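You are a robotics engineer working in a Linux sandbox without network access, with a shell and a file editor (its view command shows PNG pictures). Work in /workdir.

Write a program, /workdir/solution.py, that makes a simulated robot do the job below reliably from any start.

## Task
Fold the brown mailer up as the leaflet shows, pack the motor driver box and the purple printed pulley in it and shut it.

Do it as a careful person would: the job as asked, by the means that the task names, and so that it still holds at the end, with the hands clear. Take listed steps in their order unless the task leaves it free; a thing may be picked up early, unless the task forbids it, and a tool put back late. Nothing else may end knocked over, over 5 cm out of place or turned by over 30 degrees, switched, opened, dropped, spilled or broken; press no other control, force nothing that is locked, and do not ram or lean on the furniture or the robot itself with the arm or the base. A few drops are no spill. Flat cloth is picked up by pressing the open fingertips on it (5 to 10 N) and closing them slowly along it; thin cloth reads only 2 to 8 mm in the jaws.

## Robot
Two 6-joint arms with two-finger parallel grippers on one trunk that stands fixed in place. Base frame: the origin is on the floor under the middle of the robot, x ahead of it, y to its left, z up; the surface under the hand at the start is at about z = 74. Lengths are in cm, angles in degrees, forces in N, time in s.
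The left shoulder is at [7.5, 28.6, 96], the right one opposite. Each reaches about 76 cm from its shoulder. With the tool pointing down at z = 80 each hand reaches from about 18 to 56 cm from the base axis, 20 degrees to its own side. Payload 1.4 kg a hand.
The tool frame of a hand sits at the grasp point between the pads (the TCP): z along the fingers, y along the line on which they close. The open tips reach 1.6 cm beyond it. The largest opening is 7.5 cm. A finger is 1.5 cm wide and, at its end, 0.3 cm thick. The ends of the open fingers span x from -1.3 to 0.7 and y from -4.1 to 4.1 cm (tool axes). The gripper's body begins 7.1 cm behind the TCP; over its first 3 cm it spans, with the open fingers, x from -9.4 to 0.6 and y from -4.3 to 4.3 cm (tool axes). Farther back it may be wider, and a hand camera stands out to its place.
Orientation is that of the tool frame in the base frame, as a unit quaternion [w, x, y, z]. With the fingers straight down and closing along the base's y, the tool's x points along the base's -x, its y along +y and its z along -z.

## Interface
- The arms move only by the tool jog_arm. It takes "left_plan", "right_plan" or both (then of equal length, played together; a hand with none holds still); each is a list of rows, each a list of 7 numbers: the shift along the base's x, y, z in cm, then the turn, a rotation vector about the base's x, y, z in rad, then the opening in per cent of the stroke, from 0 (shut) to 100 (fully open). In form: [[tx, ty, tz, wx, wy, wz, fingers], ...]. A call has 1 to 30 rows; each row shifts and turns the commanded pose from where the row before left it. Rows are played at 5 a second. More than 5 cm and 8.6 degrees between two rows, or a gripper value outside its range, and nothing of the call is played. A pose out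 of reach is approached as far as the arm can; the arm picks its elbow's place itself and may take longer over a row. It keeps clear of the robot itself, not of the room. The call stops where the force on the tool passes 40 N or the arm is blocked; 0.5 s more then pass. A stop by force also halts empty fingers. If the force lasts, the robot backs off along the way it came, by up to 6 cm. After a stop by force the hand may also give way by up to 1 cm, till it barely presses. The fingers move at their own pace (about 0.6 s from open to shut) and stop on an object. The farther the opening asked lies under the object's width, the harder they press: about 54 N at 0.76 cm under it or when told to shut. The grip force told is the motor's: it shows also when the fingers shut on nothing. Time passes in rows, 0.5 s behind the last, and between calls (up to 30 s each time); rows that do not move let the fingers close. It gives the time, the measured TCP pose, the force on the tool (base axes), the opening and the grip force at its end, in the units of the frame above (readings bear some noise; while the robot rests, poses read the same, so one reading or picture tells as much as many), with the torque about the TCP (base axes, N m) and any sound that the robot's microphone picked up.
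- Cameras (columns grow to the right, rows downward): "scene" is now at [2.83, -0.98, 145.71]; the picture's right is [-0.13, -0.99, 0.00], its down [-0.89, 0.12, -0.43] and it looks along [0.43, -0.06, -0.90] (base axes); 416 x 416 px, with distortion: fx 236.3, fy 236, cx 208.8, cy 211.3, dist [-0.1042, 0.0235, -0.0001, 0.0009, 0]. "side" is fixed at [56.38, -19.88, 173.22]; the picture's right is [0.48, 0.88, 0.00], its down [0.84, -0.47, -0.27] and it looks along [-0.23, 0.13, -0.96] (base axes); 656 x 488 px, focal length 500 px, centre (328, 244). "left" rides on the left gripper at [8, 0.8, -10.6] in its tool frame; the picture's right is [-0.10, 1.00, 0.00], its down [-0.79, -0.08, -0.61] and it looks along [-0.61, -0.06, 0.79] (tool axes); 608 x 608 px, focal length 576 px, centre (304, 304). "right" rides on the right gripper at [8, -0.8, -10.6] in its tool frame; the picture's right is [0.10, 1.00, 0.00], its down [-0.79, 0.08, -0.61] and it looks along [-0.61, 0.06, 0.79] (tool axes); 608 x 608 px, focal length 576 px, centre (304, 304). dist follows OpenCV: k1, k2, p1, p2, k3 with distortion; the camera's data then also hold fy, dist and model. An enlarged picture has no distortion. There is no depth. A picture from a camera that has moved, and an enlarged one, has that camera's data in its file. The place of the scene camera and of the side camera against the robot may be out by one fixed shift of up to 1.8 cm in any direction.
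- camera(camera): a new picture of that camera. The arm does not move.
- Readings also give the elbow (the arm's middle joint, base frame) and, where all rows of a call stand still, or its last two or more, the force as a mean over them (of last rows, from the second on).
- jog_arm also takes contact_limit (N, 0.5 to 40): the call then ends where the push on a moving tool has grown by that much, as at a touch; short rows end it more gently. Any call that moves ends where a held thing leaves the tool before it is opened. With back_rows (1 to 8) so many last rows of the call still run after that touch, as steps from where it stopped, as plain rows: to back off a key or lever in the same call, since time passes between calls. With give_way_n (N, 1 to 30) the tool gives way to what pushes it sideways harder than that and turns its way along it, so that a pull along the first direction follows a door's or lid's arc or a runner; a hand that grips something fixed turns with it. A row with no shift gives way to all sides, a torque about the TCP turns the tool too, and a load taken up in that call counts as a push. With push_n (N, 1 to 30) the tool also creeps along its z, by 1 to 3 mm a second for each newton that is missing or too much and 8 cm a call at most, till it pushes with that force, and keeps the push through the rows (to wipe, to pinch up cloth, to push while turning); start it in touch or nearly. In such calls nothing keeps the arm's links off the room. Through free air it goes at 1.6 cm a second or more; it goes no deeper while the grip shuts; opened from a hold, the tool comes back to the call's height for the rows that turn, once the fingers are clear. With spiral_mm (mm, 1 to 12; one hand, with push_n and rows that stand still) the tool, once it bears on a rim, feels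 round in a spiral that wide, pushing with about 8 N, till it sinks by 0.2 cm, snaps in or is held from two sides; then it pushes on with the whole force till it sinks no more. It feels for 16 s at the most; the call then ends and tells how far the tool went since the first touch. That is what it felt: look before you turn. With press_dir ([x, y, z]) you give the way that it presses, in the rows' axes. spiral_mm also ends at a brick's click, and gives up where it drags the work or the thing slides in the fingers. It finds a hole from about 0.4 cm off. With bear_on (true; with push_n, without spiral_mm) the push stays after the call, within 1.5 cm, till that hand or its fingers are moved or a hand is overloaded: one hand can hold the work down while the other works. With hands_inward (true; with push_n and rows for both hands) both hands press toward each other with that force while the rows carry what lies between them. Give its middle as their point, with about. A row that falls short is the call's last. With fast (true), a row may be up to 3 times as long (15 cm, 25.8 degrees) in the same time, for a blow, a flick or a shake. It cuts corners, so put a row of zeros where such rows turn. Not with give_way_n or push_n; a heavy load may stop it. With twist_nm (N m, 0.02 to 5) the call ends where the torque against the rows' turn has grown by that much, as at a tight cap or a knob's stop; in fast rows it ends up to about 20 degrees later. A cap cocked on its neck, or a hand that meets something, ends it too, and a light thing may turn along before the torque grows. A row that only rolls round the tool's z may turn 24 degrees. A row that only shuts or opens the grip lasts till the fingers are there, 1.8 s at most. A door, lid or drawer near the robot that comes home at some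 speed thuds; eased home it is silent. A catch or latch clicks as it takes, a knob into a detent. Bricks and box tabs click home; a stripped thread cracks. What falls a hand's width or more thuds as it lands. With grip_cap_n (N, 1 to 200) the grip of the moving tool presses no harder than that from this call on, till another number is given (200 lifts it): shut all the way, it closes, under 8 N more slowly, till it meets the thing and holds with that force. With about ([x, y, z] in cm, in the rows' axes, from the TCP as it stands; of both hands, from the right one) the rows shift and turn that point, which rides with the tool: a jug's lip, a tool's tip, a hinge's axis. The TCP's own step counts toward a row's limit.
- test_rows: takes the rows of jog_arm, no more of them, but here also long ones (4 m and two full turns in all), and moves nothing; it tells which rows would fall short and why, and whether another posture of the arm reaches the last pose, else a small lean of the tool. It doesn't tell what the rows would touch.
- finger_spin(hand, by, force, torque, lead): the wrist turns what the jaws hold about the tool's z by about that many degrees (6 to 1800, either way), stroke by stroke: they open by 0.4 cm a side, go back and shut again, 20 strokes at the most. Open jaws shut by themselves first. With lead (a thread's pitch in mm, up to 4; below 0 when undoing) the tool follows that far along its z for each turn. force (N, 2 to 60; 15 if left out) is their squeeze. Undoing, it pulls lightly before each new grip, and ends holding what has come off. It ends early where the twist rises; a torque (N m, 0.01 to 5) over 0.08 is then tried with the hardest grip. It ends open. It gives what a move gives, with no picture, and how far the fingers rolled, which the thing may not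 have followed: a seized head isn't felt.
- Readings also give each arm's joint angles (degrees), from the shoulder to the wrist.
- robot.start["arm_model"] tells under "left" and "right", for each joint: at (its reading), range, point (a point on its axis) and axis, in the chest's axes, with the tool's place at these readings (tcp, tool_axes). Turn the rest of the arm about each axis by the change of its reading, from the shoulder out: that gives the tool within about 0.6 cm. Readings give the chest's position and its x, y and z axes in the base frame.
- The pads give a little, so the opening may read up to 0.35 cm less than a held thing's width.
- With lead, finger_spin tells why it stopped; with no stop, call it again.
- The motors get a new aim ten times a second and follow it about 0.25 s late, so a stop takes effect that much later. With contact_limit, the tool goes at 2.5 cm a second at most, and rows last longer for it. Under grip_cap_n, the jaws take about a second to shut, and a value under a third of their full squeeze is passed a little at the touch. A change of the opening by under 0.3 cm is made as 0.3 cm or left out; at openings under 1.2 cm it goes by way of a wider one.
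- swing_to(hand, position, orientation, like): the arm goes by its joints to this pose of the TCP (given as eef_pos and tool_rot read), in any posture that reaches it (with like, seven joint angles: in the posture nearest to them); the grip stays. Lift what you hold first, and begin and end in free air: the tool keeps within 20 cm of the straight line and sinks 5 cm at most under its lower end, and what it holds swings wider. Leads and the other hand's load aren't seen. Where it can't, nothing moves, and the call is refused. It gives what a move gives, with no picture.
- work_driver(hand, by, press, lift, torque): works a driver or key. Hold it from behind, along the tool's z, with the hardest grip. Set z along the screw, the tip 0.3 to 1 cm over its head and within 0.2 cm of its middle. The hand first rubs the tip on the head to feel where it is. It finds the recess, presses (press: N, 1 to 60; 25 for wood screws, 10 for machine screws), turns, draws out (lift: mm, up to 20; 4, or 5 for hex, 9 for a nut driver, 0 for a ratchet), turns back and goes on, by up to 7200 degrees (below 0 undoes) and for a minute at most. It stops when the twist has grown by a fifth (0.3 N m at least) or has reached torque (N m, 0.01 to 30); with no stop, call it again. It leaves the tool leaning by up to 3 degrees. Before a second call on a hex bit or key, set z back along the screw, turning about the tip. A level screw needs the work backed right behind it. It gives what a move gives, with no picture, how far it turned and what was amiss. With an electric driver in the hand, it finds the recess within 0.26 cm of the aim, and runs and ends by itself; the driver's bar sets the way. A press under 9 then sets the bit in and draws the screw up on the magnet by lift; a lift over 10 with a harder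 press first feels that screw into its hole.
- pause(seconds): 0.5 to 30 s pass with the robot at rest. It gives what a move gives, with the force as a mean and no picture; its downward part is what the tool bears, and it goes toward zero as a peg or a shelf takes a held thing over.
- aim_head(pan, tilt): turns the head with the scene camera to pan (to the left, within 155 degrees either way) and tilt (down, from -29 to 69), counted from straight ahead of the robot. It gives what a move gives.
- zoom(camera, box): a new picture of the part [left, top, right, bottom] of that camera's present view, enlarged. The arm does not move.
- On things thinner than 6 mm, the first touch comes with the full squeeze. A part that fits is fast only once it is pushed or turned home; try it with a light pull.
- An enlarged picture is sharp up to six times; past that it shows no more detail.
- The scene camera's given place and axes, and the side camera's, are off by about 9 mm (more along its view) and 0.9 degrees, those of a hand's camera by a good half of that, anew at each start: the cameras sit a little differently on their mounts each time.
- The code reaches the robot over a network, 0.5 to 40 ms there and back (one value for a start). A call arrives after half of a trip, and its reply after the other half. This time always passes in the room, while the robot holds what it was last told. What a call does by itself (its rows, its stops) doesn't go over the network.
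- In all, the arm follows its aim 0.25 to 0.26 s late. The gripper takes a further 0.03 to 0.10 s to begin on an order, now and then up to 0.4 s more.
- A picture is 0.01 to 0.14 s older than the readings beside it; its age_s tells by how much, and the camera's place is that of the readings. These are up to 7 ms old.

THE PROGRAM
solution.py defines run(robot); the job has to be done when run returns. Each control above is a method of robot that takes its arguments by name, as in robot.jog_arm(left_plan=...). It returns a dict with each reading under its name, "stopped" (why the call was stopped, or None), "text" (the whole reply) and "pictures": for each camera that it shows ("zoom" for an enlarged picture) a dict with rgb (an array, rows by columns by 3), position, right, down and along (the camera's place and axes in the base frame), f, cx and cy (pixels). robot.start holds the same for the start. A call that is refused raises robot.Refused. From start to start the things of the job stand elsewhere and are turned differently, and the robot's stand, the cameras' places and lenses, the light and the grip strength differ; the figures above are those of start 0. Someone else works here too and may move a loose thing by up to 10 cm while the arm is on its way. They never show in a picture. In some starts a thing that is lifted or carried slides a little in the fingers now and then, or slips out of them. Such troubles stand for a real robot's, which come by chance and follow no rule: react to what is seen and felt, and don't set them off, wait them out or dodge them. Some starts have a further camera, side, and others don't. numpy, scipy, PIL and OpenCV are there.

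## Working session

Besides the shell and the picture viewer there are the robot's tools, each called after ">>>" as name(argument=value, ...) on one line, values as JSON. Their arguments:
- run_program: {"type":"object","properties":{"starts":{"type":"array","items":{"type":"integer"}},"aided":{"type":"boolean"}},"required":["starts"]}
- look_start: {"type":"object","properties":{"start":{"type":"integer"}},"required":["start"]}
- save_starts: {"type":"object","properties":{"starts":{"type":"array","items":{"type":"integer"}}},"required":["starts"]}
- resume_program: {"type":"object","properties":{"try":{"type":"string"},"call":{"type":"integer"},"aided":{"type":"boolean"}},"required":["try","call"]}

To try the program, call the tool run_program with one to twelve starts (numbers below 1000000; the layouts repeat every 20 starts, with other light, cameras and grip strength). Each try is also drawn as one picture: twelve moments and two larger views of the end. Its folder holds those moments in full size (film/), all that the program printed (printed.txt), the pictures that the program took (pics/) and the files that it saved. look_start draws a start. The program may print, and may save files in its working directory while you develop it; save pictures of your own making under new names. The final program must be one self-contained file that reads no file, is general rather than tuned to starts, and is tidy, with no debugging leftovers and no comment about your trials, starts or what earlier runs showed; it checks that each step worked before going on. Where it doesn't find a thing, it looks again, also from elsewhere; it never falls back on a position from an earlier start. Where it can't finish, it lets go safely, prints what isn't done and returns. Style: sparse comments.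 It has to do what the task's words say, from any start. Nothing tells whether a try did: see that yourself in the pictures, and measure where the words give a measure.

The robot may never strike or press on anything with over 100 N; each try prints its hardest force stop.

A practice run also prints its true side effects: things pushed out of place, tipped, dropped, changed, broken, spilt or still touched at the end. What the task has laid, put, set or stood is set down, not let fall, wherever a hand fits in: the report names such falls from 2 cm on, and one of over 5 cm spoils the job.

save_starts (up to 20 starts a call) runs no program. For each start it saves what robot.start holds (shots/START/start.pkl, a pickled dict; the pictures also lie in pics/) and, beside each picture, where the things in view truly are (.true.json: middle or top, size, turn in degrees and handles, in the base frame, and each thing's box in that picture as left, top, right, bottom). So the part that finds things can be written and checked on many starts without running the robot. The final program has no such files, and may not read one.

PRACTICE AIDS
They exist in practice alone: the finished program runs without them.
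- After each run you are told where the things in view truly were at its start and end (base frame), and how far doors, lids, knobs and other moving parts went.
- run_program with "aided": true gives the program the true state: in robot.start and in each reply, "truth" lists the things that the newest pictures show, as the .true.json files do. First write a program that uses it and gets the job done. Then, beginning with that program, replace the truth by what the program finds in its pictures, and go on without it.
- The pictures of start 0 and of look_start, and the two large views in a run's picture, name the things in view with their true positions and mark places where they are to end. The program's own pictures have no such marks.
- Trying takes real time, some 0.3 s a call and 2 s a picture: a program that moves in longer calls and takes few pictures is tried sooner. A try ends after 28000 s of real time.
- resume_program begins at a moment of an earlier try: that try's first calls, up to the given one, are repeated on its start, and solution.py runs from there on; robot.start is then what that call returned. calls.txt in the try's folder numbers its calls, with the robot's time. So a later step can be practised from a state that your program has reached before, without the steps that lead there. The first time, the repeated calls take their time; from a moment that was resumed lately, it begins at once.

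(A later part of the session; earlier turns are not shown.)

```bash
cd /workdir; wc -l src/*.py dev/*.py; cat dev/exp.py
```

```text
   114 src/card.py
   271 src/core.py
   129 src/eyes.py
   212 src/fold.py
   160 src/job.py
   164 src/lid.py
   114 src/pack.py
   177 src/sides.py
    47 src/things.py
   185 src/view.py
   141 dev/base.py
    22 dev/bench.py
    25 dev/cal1.py
    32 dev/cal2.py
    41 dev/cal3.py
    13 dev/draw.py
    49 dev/dry.py
    20 dev/dry_all.py
    11 dev/dry_fold.py
    24 dev/dry_lid.py
     7 dev/ed.py
    24 dev/exp.py
    56 dev/exp_a.py
    46 dev/exp_b.py
   151 dev/exp_c.py
    23 dev/exp_cal.py
    21 dev/exp_g.py
    98 dev/exp_old.py
    30 dev/fric.py
    79 dev/geo.py
    18 dev/guard_exp.py
    21 dev/guardfit.py
    29 dev/guardfit2.py
    98 dev/harness.py
    28 dev/lk.py
    26 dev/lk2.py
     6 dev/lk3.py
    15 dev/lk4.py
    42 dev/ortho.py
    13 dev/sheet.py
    12 dev/show.py
    15 dev/sum.py
    13 dev/th1.py
    27 dev/tips.py
    55 dev/tools.py
  2904 total
from tools import *
import pack, lid
class Everything:
    def __contains__(s,n): return True
class Job(Dev,lid.Closing):
    LOUD=Everything(); PICS=()
    def ears1(s): s.fold_ears(s.lead)
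    def nudge1(s): s.nudge_back(s.lead)
    def raise1(s): s.raise_side(s.lead)
    def lock1(s): s.lock_side(s.lead)
    def ears2(s):
        s.fold_ears(-s.lead)
        if s.card.angles['back']<84: s.nudge_back(-s.lead)
    def raise2(s): s.raise_side(-s.lead)
    def lock2(s): s.lock_side(-s.lead)
    def pack1(s): s.let_go_of_box(); s.pack(pack.DRIVER)
    def pack2(s): s.pack(pack.PULLEY)
    def wing1(s): s.bend_wing(-s.lead)
    def wing2(s): s.bend_wing(s.lead)
    def stop(s): s.back_stop(s.lead)
    def tuck(s): s.bend_tuck(-s.lead)
    def close(s): s.shut(-s.lead)
    def home(s): s.leave_back(s.lead); s.park(); log('SHUT',s.is_shut())
STAGES=['calibrate','choose_lane','square_up','take_wing','slide_to_work','raise_back','raise_front','set_box','ears1','nudge1','raise1','lock1','change_hands','ears2','raise2','lock2','pack1','pack2','wing1','wing2','stop','tuck','close','home']
```

```bash
cd /workdir; cat src/job.py src/fold.py
```

```text
from things import *

FLOOR = Place(0, 0, 0)
TIP = (0, 0, 1.6)
SURVEY = [((-2, 14, 16), (0, 0, -15)), ((-2, 14, 8), (0, 15, -10)), ((-2, 16, 5), (0, 45, 0)), ((0, 12, 12), (-45, 0, 0)),
          ((0, 8, 10), (-90, 0, 10)), ((0, 8, 6), (-90, 0, 30)), ((-5, 4, 8), (-90, -20, 0)), ((0, 0, 14), (-120, 0, -10)),
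          ((0, -4, 12), (-90, 0, 10)), ((6, 10, 12), (-30, 20, 10)), ((10, 10, 6), (0, 20, 20)), ((3, 16, 11), (-50, 30, -5))]


class Job:
    def __init__(self, robot):
        self.robot = robot
        self.arms = Arms(robot)
        self.eyes = Eyes(robot, self.arms)
        self.card = self.backdrop = self.lane = self.lead = self.holder = self.load = None

    def at(self, side, at, angles, gap=0.0, ref=TIP, force=None):
        return self.card.place.pose(side, at, tool(*angles), gap, ref, force)

    def tip(self, side, ref=TIP):
        """Where a point of the hand is, in the mailer's frame and as for the left hand."""
        pose, mirror = self.arms.read(side), vec(1, side, 1)
        return self.card.place.local(pose.p + pose.R @ (vec(*ref) * mirror)) * mirror

    def both(self, goals, step=1.5, turn=6.0, **options):
        if not self.arms.move(goals, step, turn, **options):
            raise Failed("an arm was stopped: " + (self.arms.now["stopped"] or "out of reach"))

    def go(self, side, *poses, **options):
        self.both({side: poses}, **options)

    def travel(self, side, pose, height=12.0):
        if not self.arms.travel({side: pose}, height):
            raise Failed("an arm was stopped on its way")

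    def park(self, *sides):
        goals = {side: FLOOR.pose(side, (27, 40, 18), tool(), OPEN) for side in sides or NAME}
        if not self.arms.travel(goals, 14):
            for side, goal in goals.items():
                if not self.arms.move({side: goal}):
                    self.arms.swing(side, goal)

    def pinches_card(self, side):
        return 0.1 < self.arms.read(side).gap < 1

    def picture(self, point, half):
        view = self.eyes.scene(point, half)
        view.discount({side: self.arms.read(side) for side in NAME}, self.backdrop)
        return view

    def look(self, *worked):
        """Finds the mailer anew and measures the `worked` creases, each given with the angle expected; gives these angles."""
        expected = self.card.bent(*worked)
        loose = dict.fromkeys(("back", "lid") if expected.angles["back"] else (), 3)
        spreads = {**loose, **{crease: 5 for crease, _ in worked}}
        for half in (26, 38, 48):
            view = self.picture(expected.place.point(3, 0, 3), half)
            card = expected if half == 26 else locate(view, expected, half - 24, range(-45, 46, 3))[0]
            card = follow(view, card, loose)[0]
            for crease, angle in worked:
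                card = card.bent((crease, gauge(view, card.bent((crease, angle)), crease)))
            card, quality = follow(view, card, spreads)
            if quality > 0.62:
                self.card, self.quality = card, quality
                return [card.angles[crease] for crease, _ in worked]
        raise Failed("the mailer is not to be seen as it should stand")

    def stayed(self):
        """Looks whether the mailer still is where it was last seen."""
        before = self.card.place
        self.look()
        return np.linalg.norm(self.card.place.origin - before.origin) < 2.5 and abs(self.card.place.yaw - before.yaw) < 8

    def approach(self, side, pose, height=12.0):
        """Travels to the pose on the mailer that `pose` gives, and again if the mailer has moved meanwhile."""
        for _ in range(3):
            self.travel(side, pose(), height)
            if self.stayed():
                return
        raise Failed("the mailer keeps moving")

    def find(self, kind):
        near = vec(42, 14 * kind.side, TABLE)
        for side in (None, *NAME):
            place = spot(self.picture(near, 48), kind, near, 45)
            if place:
                return spot(self.picture(place.origin, 11), kind, place.origin, 4) or place
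            if side:
                self.travel(side, FLOOR.pose(side, (32, 28, 21), tool(), OPEN), 18)
                place = spot(self.eyes.hand(side), kind, near, 45)
                self.park(side)
                if place:
                    return place
        raise Failed(f"the {kind.name} was not found")

    def choose_lane(self):
        """The mailer is folded midway between the two things; the hand on that side leads."""
        self.look()
        self.backdrop = self.picture(vec(46, 0, TABLE), 45).without(self.card)
        self.lane = np.clip(np.mean([self.find(kind).origin[1] for kind in (DRIVER, PULLEY)]), -8, 8)
        self.lead = LEFT if self.lane > 0 else RIGHT

    def find_blank(self):
        for pan, tilt in ((0, 62), (20, 55), (-20, 55)):
            self.eyes.turn_head(pan, tilt)
            card, match = locate(self.eyes.scene(vec(42, pan / 2, TABLE), 48), Card(38, 0, 0), 35, range(-180, 180, 3))
            view = self.eyes.scene(card.place.point(7, 0), 27)
            x, _ = fit(lambda x: [(view, card.changed(x))], np.zeros(3), (1, 1, 3), (2.0, 1.2, 0.8))
            card = card.changed(x)
            views = [self.eyes.scene(card.place.point(*uv), 15) for uv in ((0, 11), (0, -11), (16, 0))]
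            error, quality = fit(lambda x: [(v.moved(x[:3], x[3:]), card) for v in views], np.zeros(6),
                                 [1.5] * 3 + [0.02] * 3, (1.0, 0.6, 0.4, 0.25, 0.2))
            note("blank", card.place.origin, card.place.yaw, match, quality, error[:3], np.degrees(error[3:]))
            if match > 0.5 and quality > 0.6:
                self.eyes.head_error, self.card = error, card
                return
        raise Failed("the flat mailer was not found")

    def sight_hand(self, side):
        """Looks at the blank with one hand's camera from many postures."""
        shots, (x, y, _) = [], self.card.place.origin
        place = Place(min(x, 34), y, np.clip(self.card.place.yaw, -15, 15))
        self.eyes.mounts.pop(side, None)
        for at, angles in SURVEY:
            pose = place.pose(side, at, tool(*angles), OPEN)
            if joint_room(side, pose) > 5:
                (self.arms.move if shots else self.arms.travel)({side: pose})
                shots.append((self.arms.reading(side), self.eyes.hand(side)))
        self.park(side)
        reading, view = shots[0]
        mount = self.eyes.mounts[side] = camera_mount(side, view, reading, np.max([v.light for _, v in shots], 0))
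        fitted = [(reading, *aligned(view, self.card)) for reading, view in shots]
        note("mount", mount[0], vec(*[q for *_, q in fitted]))
        return [Sighting(side, reading, view, self.card, mount) for reading, view, quality in fitted if quality > 0.5]

    def calibrate(self):
        self.park()
        for _ in range(3):
            self.find_blank()
            sightings = self.sight_hand(LEFT) + self.sight_hand(RIGHT)
            arms, misses = fit_arms(sightings)
            note("misses", misses, arms[LEFT][0].frame, "sag", arms[LEFT][0].sag, arms[RIGHT][0].sag)
            if all(sum(s.side == side and miss < 0.5 for s, miss in zip(sightings, misses)) >= 5 for side in NAME):
                return self.adopt(arms)
        raise Failed("the hands' cameras don't agree with the arms")

    def adopt(self, arms):
        """Takes over the arms' errors, and moves the head's picture of the world onto the arms' frame."""
        frame, eyes = arms[LEFT][0].frame, self.eyes
        back, head = rot(Z, -frame[3]), vec(*eyes.head["position"])

        def moved(p):
            return back @ (p - 35 * X - vec(*frame[:2], 0)) + 35 * X

        self.card = Card(*moved(self.card.place.origin)[:2], self.card.place.yaw - frame[3])
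        eyes.head_error = np.r_[moved(head + eyes.head_error[:3]) - head,
                                turn_between(np.eye(3), back @ cv2.Rodrigues(eyes.head_error[3:])[0])]
        self.arms.set_errors({side: ArmError(side, e.offsets, e.sag, frame * vec(0, 0, 1, 0)) for side, (e, _) in arms.items()})
        for side, (_, turn) in arms.items():
            eyes.mounts[side] = (eyes.mounts[side][0], eyes.mounts[side][1] @ cv2.Rodrigues(turn)[0].T)
from job import *

WORK_X = 33.5
FRONT_GRIP = rot(Y, -90) @ tool(-90, 0, 35)


class Folding(Job):
    def pressing(self, side, u, v, z=0.0, force=(0, 0, 0), gap=OPEN, place=None):
        return (place or self.card.place).pose(side, (u, v, THICK + z), tool(-90, 0, 35), gap, (0.6, 0, 1.6), force)

    def hold(self, side, u, v, force=16, gap=OPEN):
        """Presses the blank on the table with the open fingertips."""
        self.approach(side, lambda: self.pressing(side, u, v, 2, gap=gap), 8)
        self.go(side, self.pressing(side, u, v, gap=gap), self.pressing(side, u, v, 0, (0, 0, -force), gap), step=1.0)
        self.look()

    def release(self, *sides):
        here = {side: self.arms.read(side)._replace(gap=self.arms.aim[side].gap) for side in sides}
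        self.both({side: [pose, shifted(pose, 4 * Z)] for side, pose in here.items()})

    def lies_square(self):
        place = self.card.place
        return 23.4 < place.origin[0] < 31.3 and abs(place.origin[1] - self.lane) < 4 and abs(place.yaw) < 7

    def square_up(self):
        """Drags the blank under both hands till it lies straight and within reach."""
        for _ in range(5):
            if self.lies_square():
                return
            for side in NAME:
                self.hold(side, 6, 11, 10, 3.5)
            place = self.card.place
            goal = Place(np.clip(place.origin[0], 26, 28.8), self.lane, 0)
            way = goal.origin - place.origin
            paths = {side: [] for side in NAME}
            for side in NAME:
                pull = goal.point(6, 11 * side) - place.point(6, 11 * side)
                pull = 4 * pull / max(np.linalg.norm(pull), 2) * vec(1, side, 1)
                for k in (0.33, 0.67, 1):
                    on_way = Place(*(place.origin + k * way)[:2], (1 - k) * place.yaw)
                    paths[side].append(self.pressing(side, 6, 11, 0, pull - 10 * Z, 3.5, on_way))
            self.both(paths, step=1.2, turn=3)
            self.card = self.card.changed((*way[:2], -place.yaw))
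            self.release(*NAME)
            self.park()
            self.look()
        raise Failed("the blank could not be laid straight")

    def pry_wing(self, held):
        """Lifts the wing's edge off the table by the friction of one fingertip; False if that slipped."""
        side, ref = self.lead, (0, 2.25, 1.6)

        def poses(out, z, push=0.0, down=0):
            against = self.card.place.R @ vec(0, 0.45 * push * side, -24)
            return {side: self.at(side, (17.7, 13.1 + out, z), (0, 15, 0), 4.5, ref, (0, -push, -down)), -side: pushing(-side, held, against)}

        def slipped():
            return self.tip(side, ref)[1] < 8.8

        self.travel(side, poses(1.5, 2)[side], 6)
        self.both(poses(1.3, 0, 0, 4), step=0.6)
        self.both(poses(0, 0, 4, 6), step=0.6)
        self.both(poses(0, 0, 19, 3), step=0.6)
        start, z, height = self.tip(side, ref)[2], 1.0, 0.0
        for _ in range(7):
            if height > 2.6 or slipped():
                break
            self.both(poses(0, z, np.interp(height, (1.3, 2.3), (19, 12))), step=0.4)
            height = self.tip(side, ref)[2] - start
            z += np.clip(0.6 * (2.8 - height), 0.3, 0.6)
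        lifted = height > 4 or not slipped()
        self.both(poses(1.3, max(height, 2)), step=1.2)
        return lifted

    def on_wing(self, back, lid, wing, gap=0.0, steep=0.0, out=0.0, card=None):
        """The leading hand's grip on its wing when the creases stand at these angles."""
        card = (card or self.card).bent(("back", back), ("lid", lid), (("wing", self.lead), wing))
        return card.pose(("wing", self.lead), self.lead, (17.8, 10.8, 0), tool(0, 90, -steep), gap, (0, 0, out))

    def pinch_wing(self):
        def pose(v, z, gap, force=None):
            return self.at(self.lead, (17.8, v, z), (0, 42, 0), gap, (0, gap / 2 + 0.3, 1.6), force)

        self.travel(self.lead, pose(14.7, 2, 5), 4)
        self.go(self.lead, pose(14.4, 0.1, 5, (0, 0, -2)), pose(11.5, 0.1, 5, (0, -1, -1)), pose(9.6, 0.3, 4), step=0.8)
        self.go(self.lead, pose(9.4, 0.5, 2), pose(9.2, 0.6, 1), step=1.0, rest=2)
        self.go(self.lead, self.on_wing(0, 0, 48), rest=4)

    def take_wing(self):
        side = self.lead
        for _ in range(5):
            self.square_up()
            self.hold(-side, 16.5, 5, 24)
            if self.lies_square():
                held = self.pressing(-side, 16.5, 5)
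                if not self.pry_wing(held):
                    self.pry_wing(held)
                self.release(-side)
                self.hold(-side, 2.8, 2, gap=2.5)
                self.pinch_wing()
                if self.pinches_card(side):
                    return
                self.arms.grip(side, 4)
                self.go(side, self.at(side, (17.8, 17, 6), (0, 25, 0), 4), step=2.5)
            self.release(-side)
            self.look()
        raise Failed("the lid's wing could not be lifted")

    def slide_to_work(self):
        """Bends the lid and the back wall up by the wing, and draws the blank to where it is folded."""
        side = self.lead
        self.go(side, *(self.on_wing(back, 0, wing) for back, wing in ((15, 45), (30, 42), (48, 40))), self.on_wing(78, 0, 38, steep=22))
        self.go(side, self.on_wing(45, 0, 38, steep=10), step=2.5)
        self.release(-side)
        self.go(-side, self.pressing(-side, 3, 20, 8), step=4)
        start, goal = self.card, Card(WORK_X, self.lane, 0)
        way = np.r_[(goal.place.origin - start.place.origin)[:2], -start.place.yaw]
        self.go(side, *(self.on_wing(45, 0, 38, steep=10, card=start.changed(way * k)) for k in (0.5, 1)), turn=4)
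        self.card = goal.bent((("wing", side), 26))
        self.go(side, self.on_wing(33, 0, 28, steep=10))
        self.go(side, self.on_wing(33, 0, 28, 4, 10), rest=2)
        self.go(side, self.on_wing(33, 0, 28, 4, 10, 6), step=2.5)
        if self.look(("back", 30))[0] < 16 or np.linalg.norm(self.card.place.origin - goal.place.origin) > 4:
            raise Failed("the back wall did not come up with the wing")

    def press_back(self):
        """Pushes the back wall over and presses it far enough down to make it stand upright by itself."""
        side, rest = self.lead, self.card.angles["back"]

        def pose(angle, radius, v, behind, angles, force=0.0):
            at = (WALL_U + radius * cos(angle) + behind * sin(angle), v, THICK / 2 + radius * sin(angle) - behind * cos(angle))
            return self.at(side, at, angles, force=(0, 0, -force))

        rise = (rest, 18, 5.2, 3.5, (0, 50, 20)), (50, 18.3, 5.2, 2.5, (0, 50, 15)), (70, 18.5, 5.2, 1.5, (0, 48, 10))
        self.go(side, pose(rest, 18, 17, 3.5, (0, 50, 20)), step=4)
        self.go(side, *(pose(*way) for way in rise if way[0] >= rest), pose(90, 18, 5.2, 0.7, (0, 45, 0)), step=2.5)
        self.go(side, pose(105, 16, 5, 0.5, (0, 40, 0)), pose(122, 13, 5, 0.3, (0, 38, 0)), step=2)
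        self.go(side, pose(130, 11, 5, 0.2, (-45, 20, 15)), pose(134, 8, 4, 0.2, (-90, 0, 20)), pose(137, 5.4, 3, 0.2, (-90, 0, 20)), turn=7.5)
        for angle, force in ((145, 8), (151, 13), (155, 16), (157, 19), (158, 22), (159, 26), (160, 30)):
            self.go(side, pose(angle, 5.4, 3, 0.14, (-90, 0, 20), force), step=1.0, rest=1)
            u, _, z = self.tip(side)
            if np.degrees(np.arctan2(z - 0.2, u - WALL_U)) > 159:
                break
        self.go(side, pose(150, 5.4, 3, 0.14, (-90, 0, 20)), pose(135, 7, 4, 0.5, (-90, 0, 20)), pose(128, 11, 5, 0.5, (-45, 20, 15)),
                pose(115, 15, 5, 1, (0, 40, 0)), pose(95, 17, 5, 2, (0, 42, 0)), pose(80, 18, 5, 3, (0, 45, 0)), pose(80, 18, 17, 3, (0, 45, 0)),
                step=2.5, turn=7.5)

    def raise_back(self):
        side = self.lead
        for _ in range(3):
            self.hold(-side, 0, 19)
            self.press_back()
            self.release(-side)
            self.park(-side)
            self.card = self.card.bent(*((("back ear", s), -29) for s in NAME), ("lid", 3))
            self.look(("back", 91))
            self.look(("lid", self.card.angles["lid"]), (("wing", side), 26))
            if self.card.angles["back"] + self.card.angles["lid"] / 2 > 78:
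                return
        raise Failed("the back wall would not stand")

    def on_front(self, side, front, base=0.0, gap=0.0, out=0.0, aside=0.0, force=0.0):
        card = self.card.bent(("base", base), ("front", front))
        return pushing(side, card.pose("front", side, (-7.4, 5.9, -aside), FRONT_GRIP, gap, (0, 0, 1.6 + out)), -force * Z)

    def raise_front(self):
        """The leading hand tips the blank back by its wing, so that the other can pinch the front wall and fold it."""
        side, other = self.lead, -self.lead
        for _ in range(3):
            back, lid, wing = (self.card.angles[crease] for crease in ("back", "lid", ("wing", side)))
            self.go(side, self.on_wing(back, lid, wing, 6, 45, 7), step=4)
            self.go(side, self.on_wing(back, lid, wing, 6, 45), step=2)
            self.go(side, self.on_wing(back, lid, wing, 0, 45), rest=4)
            if self.pinches_card(side):
                break
            self.arms.grip(side, 6)
            self.go(side, self.on_wing(back, lid, wing, 6, 45, 7), step=3)
            self.look(("back", back), (("wing", side), wing))
        else:
            raise Failed("the upright lid could not be taken by its wing")

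        def grip(back, wing=30.0, gap=0.0, out=0.0):
            return self.on_wing(back, lid - 3, wing, gap, 45, out)

        slope = back - 47
        self.go(side, grip(slope + 16, 35), step=2)
        for _ in range(5):
            self.go(side, grip(slope, 40), step=2, rest=3)
            self.card = self.card.bent(("back", slope), (("wing", side), 40))
            base, = self.look(("base", 32))
            if 27 < base < 42:
                self.travel(other, self.on_front(other, 65 - base, base, OPEN, 7, 1.2), 18)
                self.go(other, self.on_front(other, 65 - base, base, OPEN, 0, 1.2), step=2)
                self.go(other, self.on_front(other, 65 - base, base, 3, 0, 0.5), self.on_front(other, 65 - base, base), rest=4)
                if self.pinches_card(other):
                    break
                self.arms.grip(other, 3)
                self.go(other, self.on_front(other, 65 - base, base, 3, 7), step=3)
            slope += np.clip(base - 34, -12, 12)
        else:
            raise Failed("the front wall could not be pinched")
        self.both({other: [self.on_front(other, 60, 18), self.on_front(other, 92)], side: [grip(slope + 16), grip(87)]}, turn=5)
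        self.go(other, self.on_front(other, 89, force=6))
        self.card = self.card.bent(("base", 0), ("back", 84), ("front", 87), (("wing", side), 30), *((("back ear", s), -20) for s in NAME))
        self.look()
        self.go(side, grip(87, 0), grip(90, -np.clip(0.75 * wing, 18, 32)))
        self.go(side, grip(85, 0))
        self.go(side, grip(85, 0, 4), rest=2)
        self.go(side, grip(85, 0, 4, 7), step=3)
        self.card = self.card.bent((("wing", side), 0))
        if self.look(("front", 87))[0] < 65 or not self.pinches_card(other):
            raise Failed("the front wall is not held upright")
```

```bash
cd /workdir; cat src/core.py src/card.py
```

```text
import copy
import re
from collections import namedtuple

import cv2
import numpy as np
from scipy.optimize import least_squares
from scipy.spatial.transform import Rotation

LEFT, RIGHT = 1, -1
NAME = {LEFT: "left", RIGHT: "right"}
X, Y, Z = np.eye(3)
MIRROR = np.diag([1.0, -1.0, 1.0])
OPEN = 7.5
TABLE = 74.0
STIFFNESS = np.array([80.0, 75, 80, 15, 11, 11])

Pose = namedtuple("Pose", "p R gap")


class Failed(Exception):
    pass


def vec(*a):
    return np.array(a, float)


def rot(axis, degrees):
    return cv2.Rodrigues(axis * np.radians(degrees))[0]


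def turn_between(a, b):
    return Rotation.from_matrix(b @ a.T).as_rotvec()


def cos(degrees):
    return np.cos(np.radians(degrees))


def sin(degrees):
    return np.sin(np.radians(degrees))


def tool(heading=0, tilt=0, pitch=0):
    """Fingers down, their slanted side toward `heading`; the wrist leans to the +y finger (tilt) and to the camera (pitch)."""
    return rot(Z, heading) @ rot(X, -tilt) @ rot(Y, -pitch) @ np.diag([-1.0, 1.0, -1.0])


def blend(a, b, t):
    R = Rotation.from_rotvec(turn_between(a.R, b.R) * t).as_matrix() @ a.R
    return Pose(a.p + (b.p - a.p) * t, R, a.gap + (b.gap - a.gap) * t)


def shifted(pose, by):
    return pose._replace(p=pose.p + by)


def carried(pose, frame):
    return Pose(frame.p + frame.R @ pose.p, frame.R @ pose.R, pose.gap)


def relative(pose, frame):
    return Pose(frame.R.T @ (pose.p - frame.p), frame.R.T @ pose.R, pose.gap)


def mirrored(pose):
    return Pose(MIRROR @ pose.p, MIRROR @ pose.R @ MIRROR, pose.gap)


def joints(side, pose):
    """The joint angles that reach a pose (as the right arm's), and how far it lies beyond the arm's length."""
    p, R, _ = mirrored(pose) if side == LEFT else pose
    w = p - R @ vec(4.42, 0, 16.63) - vec(6, -30, 96)
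    q1 = np.degrees(np.arctan2(w[1], w[0]))
    R1 = rot(Z, q1)
    z = R1.T @ R[:, 2]
    b = np.degrees(np.arctan2(z[0], z[2])) % 360
    q5 = 90 - np.degrees(np.arcsin(z[1]))
    w = R1.T @ w - vec(2 + 7.4 * sin(b), 0, 7.4 * cos(b))
    upper, fore = 26.4, np.hypot(24.5, 6)
    c = (w @ w - upper ** 2 - fore ** 2) / (2 * upper * fore)
    e = np.arccos(np.clip(c, -1, 1))
    q2 = np.degrees(np.arctan2(w[0], w[2]) - np.arctan2(fore * np.sin(e), upper + fore * np.cos(e)))
    q3 = np.degrees(e + np.arctan2(6, 24.5))
    M = (R1 @ rot(Y, b) @ rot(X, q5 - 90)).T @ R
    return vec(q1, q2, q3, b - q2 - q3, q5, np.degrees(np.arctan2(M[1, 0], M[0, 0]))), max(abs(c) - 1, 0)


def joint_room(side, pose):
    """Degrees left to the nearest joint limit at this pose; negative where it is out of reach."""
    q, beyond = joints(side, pose)
    return min((q - vec(-148, -88, 14, -88, 2, -118)).min(), (vec(173, 118, 175, 88, 178, 118) - q).min()) - 100 * beyond


def stand_room(side, pose):
    """Centimetres left between the hand and the robot's stand."""
    balls = np.array([(9, 0.8 * side, -11.4, 3.2), (0, pose.gap / 2, 1.6, 2.5), (0, -pose.gap / 2, 1.6, 2.5), (-4.4, 0, -16.6, 4)]
                     + [(x, y, z, 5.7) for x in (-6.5, -2.1) for y in (-2.8, 2.8) for z in (-7.1, -10)])
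    off = (balls[:, :3] @ pose.R.T + pose.p)[:, ::2] - (14.9, 84.8)
    return (np.linalg.norm(np.maximum(off, 0), axis=1) + np.minimum(off.max(1), 0) - balls[:, 3]).min()


def chain(q):
    """The right arm at these angles: the tool's pose, and each joint's place and axis."""
    R, p, places, axes = np.eye(3), vec(6, -30, 96), [], []
    for angle, axis, link in zip(q - vec(0, 0, 0, 0, 90, 0), (Z, Y, Y, Y, X, Z),
                                 ((2, 0, 0), (0, 0, 26.4), (-6, 0, 24.5), (0, 0, 7.4), (0, 0, 0), (4.42, 0, 16.63))):
        places.append(p)
        axes.append(R @ axis)
        R = R @ rot(axis, angle)
        p = p + R @ vec(*link)
    return Pose(p, R, 0.0), np.array(places), np.array(axes)


def arm_shapes(side, pose):
    """An arm at this pose of its tool, as rounded convex parts: (corners, radius)."""
    at, axes = (a @ (MIRROR if side == LEFT else np.eye(3)) for a in chain(joints(side, pose)[0])[1:])
    half = pose.gap / 2
    hand = [([(x, s * (half + y), z) for z, back, thick in ((1.6, -0.6, 0.3), (-7.1, -8.4, 2.1)) for x in (back, 0.65) for y in (0, thick)], 0.1)
            for s in NAME]
    hand += [([(x, y, z) for x in (-8.9, 0.1) for y in (-4.2, 4.2) for z in (-7.6, -10)], 0.7), ([(-4.4, 0, -10), (-4.4, 0, -17)], 3.8),
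             ([(9, 0.8 * side, -11.4)], 2.2), ([(9, 0.8 * side, -13), (-1, 0, -13)], 1.2)]
    return ([(np.array(corners) @ pose.R.T + pose.p, radius) for corners, radius in hand]
            + [(at[i:i + 2], radius) for i, radius in ((1, 4.5), (2, 4.5), (3, 3.8))] + [(at[4] - np.outer((0, 6), axes[4]), 3.8)])


def weight_torques(q):
    hand, at, axes = chain(q)
    masses = vec(0, 1.3, 1.0, 0.45, 0.4, 0.7)
    centres = np.array([at[0], *(at[1:4] + at[2:5]) / 2, at[4] + hand.R @ vec(0, 0, 4), at[4] + hand.R @ vec(3, 0, 9)])
    return vec(*(np.cross(centres[j:] - at[j], -0.0981 * masses[j:, None] * Z).sum(0) @ axes[j] for j in range(6)))


def pushing(side, pose, force):
    """The aim at which the soft joints make the fingertips, standing at `pose`, push with this force."""
    hand, at, axes = chain(q := joints(side, pose)[0])
    force = MIRROR @ force if side == LEFT else force
    torques = np.einsum("ij,ij->i", np.cross(hand.p + 1.6 * hand.R[:, 2] - at, force), axes) / 100
    bent = chain(q + np.degrees(torques / STIFFNESS))[0]
    if side == LEFT:
        hand, bent = mirrored(hand), mirrored(bent)
    return Pose(pose.p + bent.p - hand.p, bent.R @ hand.R.T @ pose.R, pose.gap)


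class ArmError:
    """How a hand's true pose differs from its reading: the joints' offsets, their sag, and the world frame's own error."""

    def __init__(self, side, offsets=np.zeros(6), sag=np.zeros(6), frame=np.zeros(4)):
        self.side, self.offsets, self.sag, self.frame = side, offsets, sag, frame

    def true(self, reading, q=None, torques=None):
        q = joints(self.side, reading)[0] if q is None else q
        torques = weight_torques(q) if torques is None else torques
        plain, bent = chain(q)[0], chain(q + self.offsets + self.sag * torques)[0]
        if self.side == LEFT:
            plain, bent = mirrored(plain), mirrored(bent)
        G = rot(Z, self.frame[3])
        p = G @ (reading.p + bent.p - plain.p - 35 * X) + 35 * X + self.frame[:3]
        return Pose(p, G @ bent.R @ plain.R.T @ reading.R, reading.gap)

    def reading(self, pose):
        guess = pose
        for _ in range(3):
            got = self.true(guess)
            guess = Pose(guess.p + pose.p - got.p, pose.R @ got.R.T @ guess.R, pose.gap)
        return guess


class Place:
    """A frame on the table: u ahead, v to the left. Poses are written for the left hand and mirrored for the right."""

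    def __init__(self, x, y, yaw):
        self.origin, self.yaw, self.R = vec(x, y, TABLE), yaw, rot(Z, yaw)

    def point(self, u, v, z=0.0):
        return self.origin + self.R @ vec(u, v, z)

    def local(self, p):
        return self.R.T @ (p - self.origin)

    def pose(self, side, at, R, gap=0.0, ref=(0, 0, 1.6), force=None):
        """The pose that puts the tool's point `ref` at `at`, pushing with `force`."""
        pose = Pose(vec(*at) - R @ vec(*ref), R, gap)
        p, R, _ = mirrored(pose) if side == RIGHT else pose
        pose = Pose(self.origin + self.R @ p, self.R @ R, gap)
        return pose if force is None else pushing(side, pose, self.R @ (vec(*force) * vec(1, side, 1)))


class Arms:
    """Moves the hands in true poses; `sent` is the same aim as the motors count it."""

    def __init__(self, robot):
        self.robot, self.now, self.clicks = robot, robot.start, 0
        self.sent = {side: self.reading(side) for side in NAME}
        self.set_errors({side: ArmError(side) for side in NAME})

    def set_errors(self, errors):
        self.error = errors
        self.aim = {side: errors[side].true(self.sent[side]) for side in NAME}

    def reading(self, side):
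        w, x, y, z = self.now[NAME[side] + "_tool_rot"]
        R = Rotation.from_quat([x, y, z, w]).as_matrix()
        return Pose(vec(*self.now[NAME[side] + "_eef_pos"]), R, self.now[NAME[side] + "_width"])

    def read(self, side):
        return self.error[side].true(self.reading(side))

    def lag(self, side):
        return self.read(side).p - self.aim[side].p

    def move(self, goals, step=4.0, turn=7.5, rest=0, through=8, **options):
        """Takes each hand through its poses, also `through` so many snaps out of its grip; False if it stopped or fell short."""
        goals = {side: [g] if isinstance(g, Pose) else list(g) for side, g in goals.items()}
        paths = {side: [self.aim[side]] for side in goals}
        for k in range(max(map(len, goals.values()))):
            legs = {side: (paths[side][-1], g[min(k, len(g) - 1)]) for side, g in goals.items()}
            need = max(max(np.linalg.norm(b.p - a.p) / step, np.degrees(np.linalg.norm(turn_between(a.R, b.R))) / turn)
                       for a, b in legs.values())
            n = max(1, int(np.ceil(need - 1e-6)))
            for side, (a, b) in legs.items():
                paths[side] += [blend(a, b, i / n) for i in range(1, n + 1)]
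        paths = {side: path[1:] + [path[-1]] * rest for side, path in paths.items()}
        for i in range(0, len(next(iter(paths.values()))), 30):
            before = dict(self.aim)
            if not self.play({side: path[i:i + 30] for side, path in paths.items()}, options):
                snapped = re.search(r"row (\d+).*held thing left", self.now["stopped"] or "")
                if not snapped or not through:
                    return False
                remaining = {**before, **{side: path[i + int(snapped[1]) - 1:] for side, path in paths.items()}}
                return self.move(remaining, through=through - 1, **options)
        return True

    def play(self, paths, options):
        sent = {side: [self.sent[side]] + [self.error[side].reading(p) for p in path] for side, path in paths.items()}
        plans = {NAME[side] + "_plan": [[*map(float, b.p - a.p), *map(float, turn_between(a.R, b.R)),
                                         float(np.clip(100 * b.gap / OPEN, 0, 100))] for a, b in zip(path, path[1:])]
                 for side, path in sent.items()}
        self.now = self.robot.jog_arm(**plans, **options)
        self.clicks += "".join(re.findall("heard:.*", self.now["text"])).count("click")
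        done = not self.now["stopped"] and "out of reach" not in self.now["text"]
        for side, path in paths.items():
            self.aim[side], self.sent[side] = path[-1], sent[side][-1]
        if not done:
            self.start_afresh(*(NAME if self.now["stopped"] else paths))
        return done

    def start_afresh(self, *sides):
        """After a stop the motors aim at where the hands are."""
        for side in sides:
            self.sent[side] = self.reading(side)._replace(gap=self.sent[side].gap)
            self.aim[side] = self.error[side].true(self.sent[side])

    def swing(self, side, pose):
        """Goes to a pose by the joints, into the posture that the arm had at the start."""
        p, R, _ = self.error[side].reading(pose)
        self.now = self.robot.swing_to(hand=NAME[side], position=p.tolist(), orientation=np.roll(Rotation.from_matrix(R).as_quat(), 1).tolist(),
                                       like=list(self.robot.start[NAME[side] + "_joint angles"]))
        self.start_afresh(*NAME)

    def grip(self, side, gap, rest=2, **options):
        return self.move({side: self.aim[side]._replace(gap=gap)}, rest=rest, **options)

    def travel(self, goals, height=12.0):
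        """Up, across and down to each pose."""
        paths = {}
        for side, goal in goals.items():
            z, here = max(TABLE + height, goal.p[2]), self.aim[side]
            paths[side] = [here._replace(p=vec(*here.p[:2], max(here.p[2], z))), goal._replace(p=vec(*goal.p[:2], z)), goal]
        return self.move(paths, step=4.4)
from core import *

THICK = 0.28
WALL_U, SIDE_V, EAR_V, WING_V = 5.39, 9.33, 9.0, 8.2
HEIGHT, LID_U, TUCK_U, TOP_V, INNER_V, EDGE_V = 5.88, 11.28, 21.73, 15.21, 15.87, 21.38


def blank_panels():
    """name: (parent, a point of its crease, the way it extends from there, outline), all in the flat blank."""
    def both(half):
        return half + [(u, -v) for u, v in half[::-1]]

    def across(half):
        return half + [(-u, v) for u, v in half[::-1]]

    notch = [(-11.23 + 1.12 * cos(a), 1.12 * sin(a)) for a in (15, 45, 70, 90)]
    corner = [(24.9 + 2.2 * sin(a), 5.5 + 2.2 * cos(a)) for a in (0, 30, 60, 90)]
    ear = [(5.71, 9.0), (5.71, 13.4), (6.1, 13.82), (9.47, 13.82), (10.87, 11.38), (11.05, 9.0)]
    wing = [(11.58, 8.2), (11.72, 8.97), (12.05, 9.7), (12.68, 10.62), (13.6, 11.5), (16.0, 13.1), (19.35, 13.1), (21.1, 8.2)]
    panels = {"base": (None, (WALL_U, 0), (-1, 0), both([(-WALL_U, SIDE_V), (WALL_U, SIDE_V)])),
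              "front": ("base", (-WALL_U, 0), (-1, 0), both(notch + [(-11.23, EAR_V), (-WALL_U, EAR_V)])),
              "back": (None, (WALL_U, 0), (1, 0), both([(WALL_U, EAR_V), (LID_U, EAR_V)])),
              "lid": ("back", (LID_U, 0), (1, 0), both([(LID_U, WING_V), (TUCK_U, WING_V)])),
              "tuck": ("lid", (TUCK_U, 0), (1, 0), both([(TUCK_U, 7.7)] + corner))}
    for s in NAME:
        for name, parent, v, outline in (
                ("front ear", "front", EAR_V, [(-u, v) for u, v in ear]), ("back ear", "back", EAR_V, ear),
                ("wing", "lid", WING_V, wing),
                ("outer", "base", SIDE_V, across([(WALL_U, SIDE_V), (5.53, 9.83), (5.53, TOP_V)])),
                ("top", ("outer", s), TOP_V, across([(5.09, TOP_V), (5.07, INNER_V)])),
                ("inner", ("top", s), INNER_V, across([(5.07, INNER_V), (4.76, EDGE_V), (3.95, EDGE_V), (3.7, 21.62),
                                                       (1.95, 21.62), (1.7, EDGE_V)]))):
            panels[name, s] = (parent, (0, s * v), (0, s), [(u, s * v) for u, v in outline])
    return panels


PANELS = blank_panels()
SLOTS = [[(a * u, s * v) for u, v in ((1.67, 8.34), (3.97, 8.34), (3.97, 8.85), (1.67, 8.85))] for a in (1, -1) for s in NAME]


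def inside(outline, uv):
    a = np.array(outline)
    b = np.roll(a, -1, 0)
    u, v = uv[:, :1], uv[:, 1:2]
    crossing = a[:, 0] + (v - a[:, 1]) * (b[:, 0] - a[:, 0]) / (b[:, 1] - a[:, 1] + 1e-12)
    return (((a[:, 1] > v) != (b[:, 1] > v)) & (u < crossing)).sum(1) % 2 == 1


def rim_points():
    """Points along the panels' rims: panel, place, outward normal, and the panel beyond (-1 at a cut edge)."""
    rows = []
    loops = [(i, p[3]) for i, p in enumerate(PANELS.values())] + [(0, slot) for slot in SLOTS]
    for k, (i, loop) in enumerate(loops):
        for a, b in zip(np.array(loop), np.roll(loop, -1, 0)):
            length = np.linalg.norm(b - a)
            normal = vec(b[1] - a[1], a[0] - b[0]) / length
            if inside(loop, ((a + b) / 2 + 0.02 * normal)[None])[0] != (k >= len(PANELS)):
                normal = -normal
            n = int(np.ceil(length / 0.6))
            rows += [[i, *(a + (b - a) * (j + 0.5) / n), *normal] for j in range(n)]
    rows = np.array(rows)
    beyond = np.full(len(rows), -1)
    probe = rows[:, 1:3] + 0.03 * rows[:, 3:5]
    for i, panel in enumerate(PANELS.values()):
        beyond[inside(panel[3], probe) & (rows[:, 0] != i)] = i
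    return rows[:, 0].astype(int), rows[:, 1:3], rows[:, 3:5], beyond


RIM_PANEL, RIM_AT, RIM_OUT, RIM_BEYOND = rim_points()


class Card:
    """The mailer as it stands: its place, the slope of the base and the back wall, and the angle of each other crease."""

    def __init__(self, x, y, yaw, angles=None):
        self.place, self.angles = Place(x, y, yaw), {name: (angles or {}).get(name, 0.0) for name in PANELS}
        frames = {None: (self.place.R, self.place.origin + THICK / 2 * Z)}
        for name, (parent, at, out, _) in PANELS.items():
            R, t = frames[parent]
            turn = rot(vec(out[1], -out[0], 0), self.angles[name])
            frames[name] = (R @ turn, t + R @ (vec(*at, 0) - turn @ vec(*at, 0)))
        self.R, self.t = (np.array([frames[name][k] for name in PANELS]) for k in (0, 1))

    def changed(self, by=(0, 0, 0), angles=None):
        x, y = self.place.origin[:2]
        return Card(x + by[0], y + by[1], self.place.yaw + by[2], {**self.angles, **(angles or {})})

    def bent(self, *pairs):
        return self.changed(angles=dict(pairs))

    def frame(self, panel):
        i = list(PANELS).index(panel)
        return Pose(self.t[i], self.R[i], 0.0)

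    def pose(self, panel, side, at, R, gap=0.0, ref=(0, 0, 1.6)):
        """A hand's pose on a panel, written as for the left hand on the flat blank."""
        pose = Pose(vec(*at) - R @ vec(*ref), R, gap)
        return carried(mirrored(pose) if side == RIGHT else pose, self.frame(panel))

    def points(self, panel, uvz):
        return np.einsum("nij,nj->ni", self.R[panel], uvz) + self.t[panel]

    def outlines(self):
        return [np.array(panel[3]) @ R[:, :2].T + t for panel, R, t in zip(PANELS.values(), self.R, self.t)]

    def hits(self, eye, points):
        """For each ray from the eye through a point, and each panel: how far along the ray it is met (inf if not)."""
        out = np.full((len(points), len(PANELS)), np.inf)
        for i, panel in enumerate(PANELS.values()):
            o, d = (eye - self.t[i]) @ self.R[i], (points - eye) @ self.R[i]
            along = -o[2] / (d[:, 2] + 1e-12)
            met = inside(panel[3], o[:2] + d[:, :2] * along[:, None]) & (along > 0)
            out[met, i] = along[met]
        return out
```

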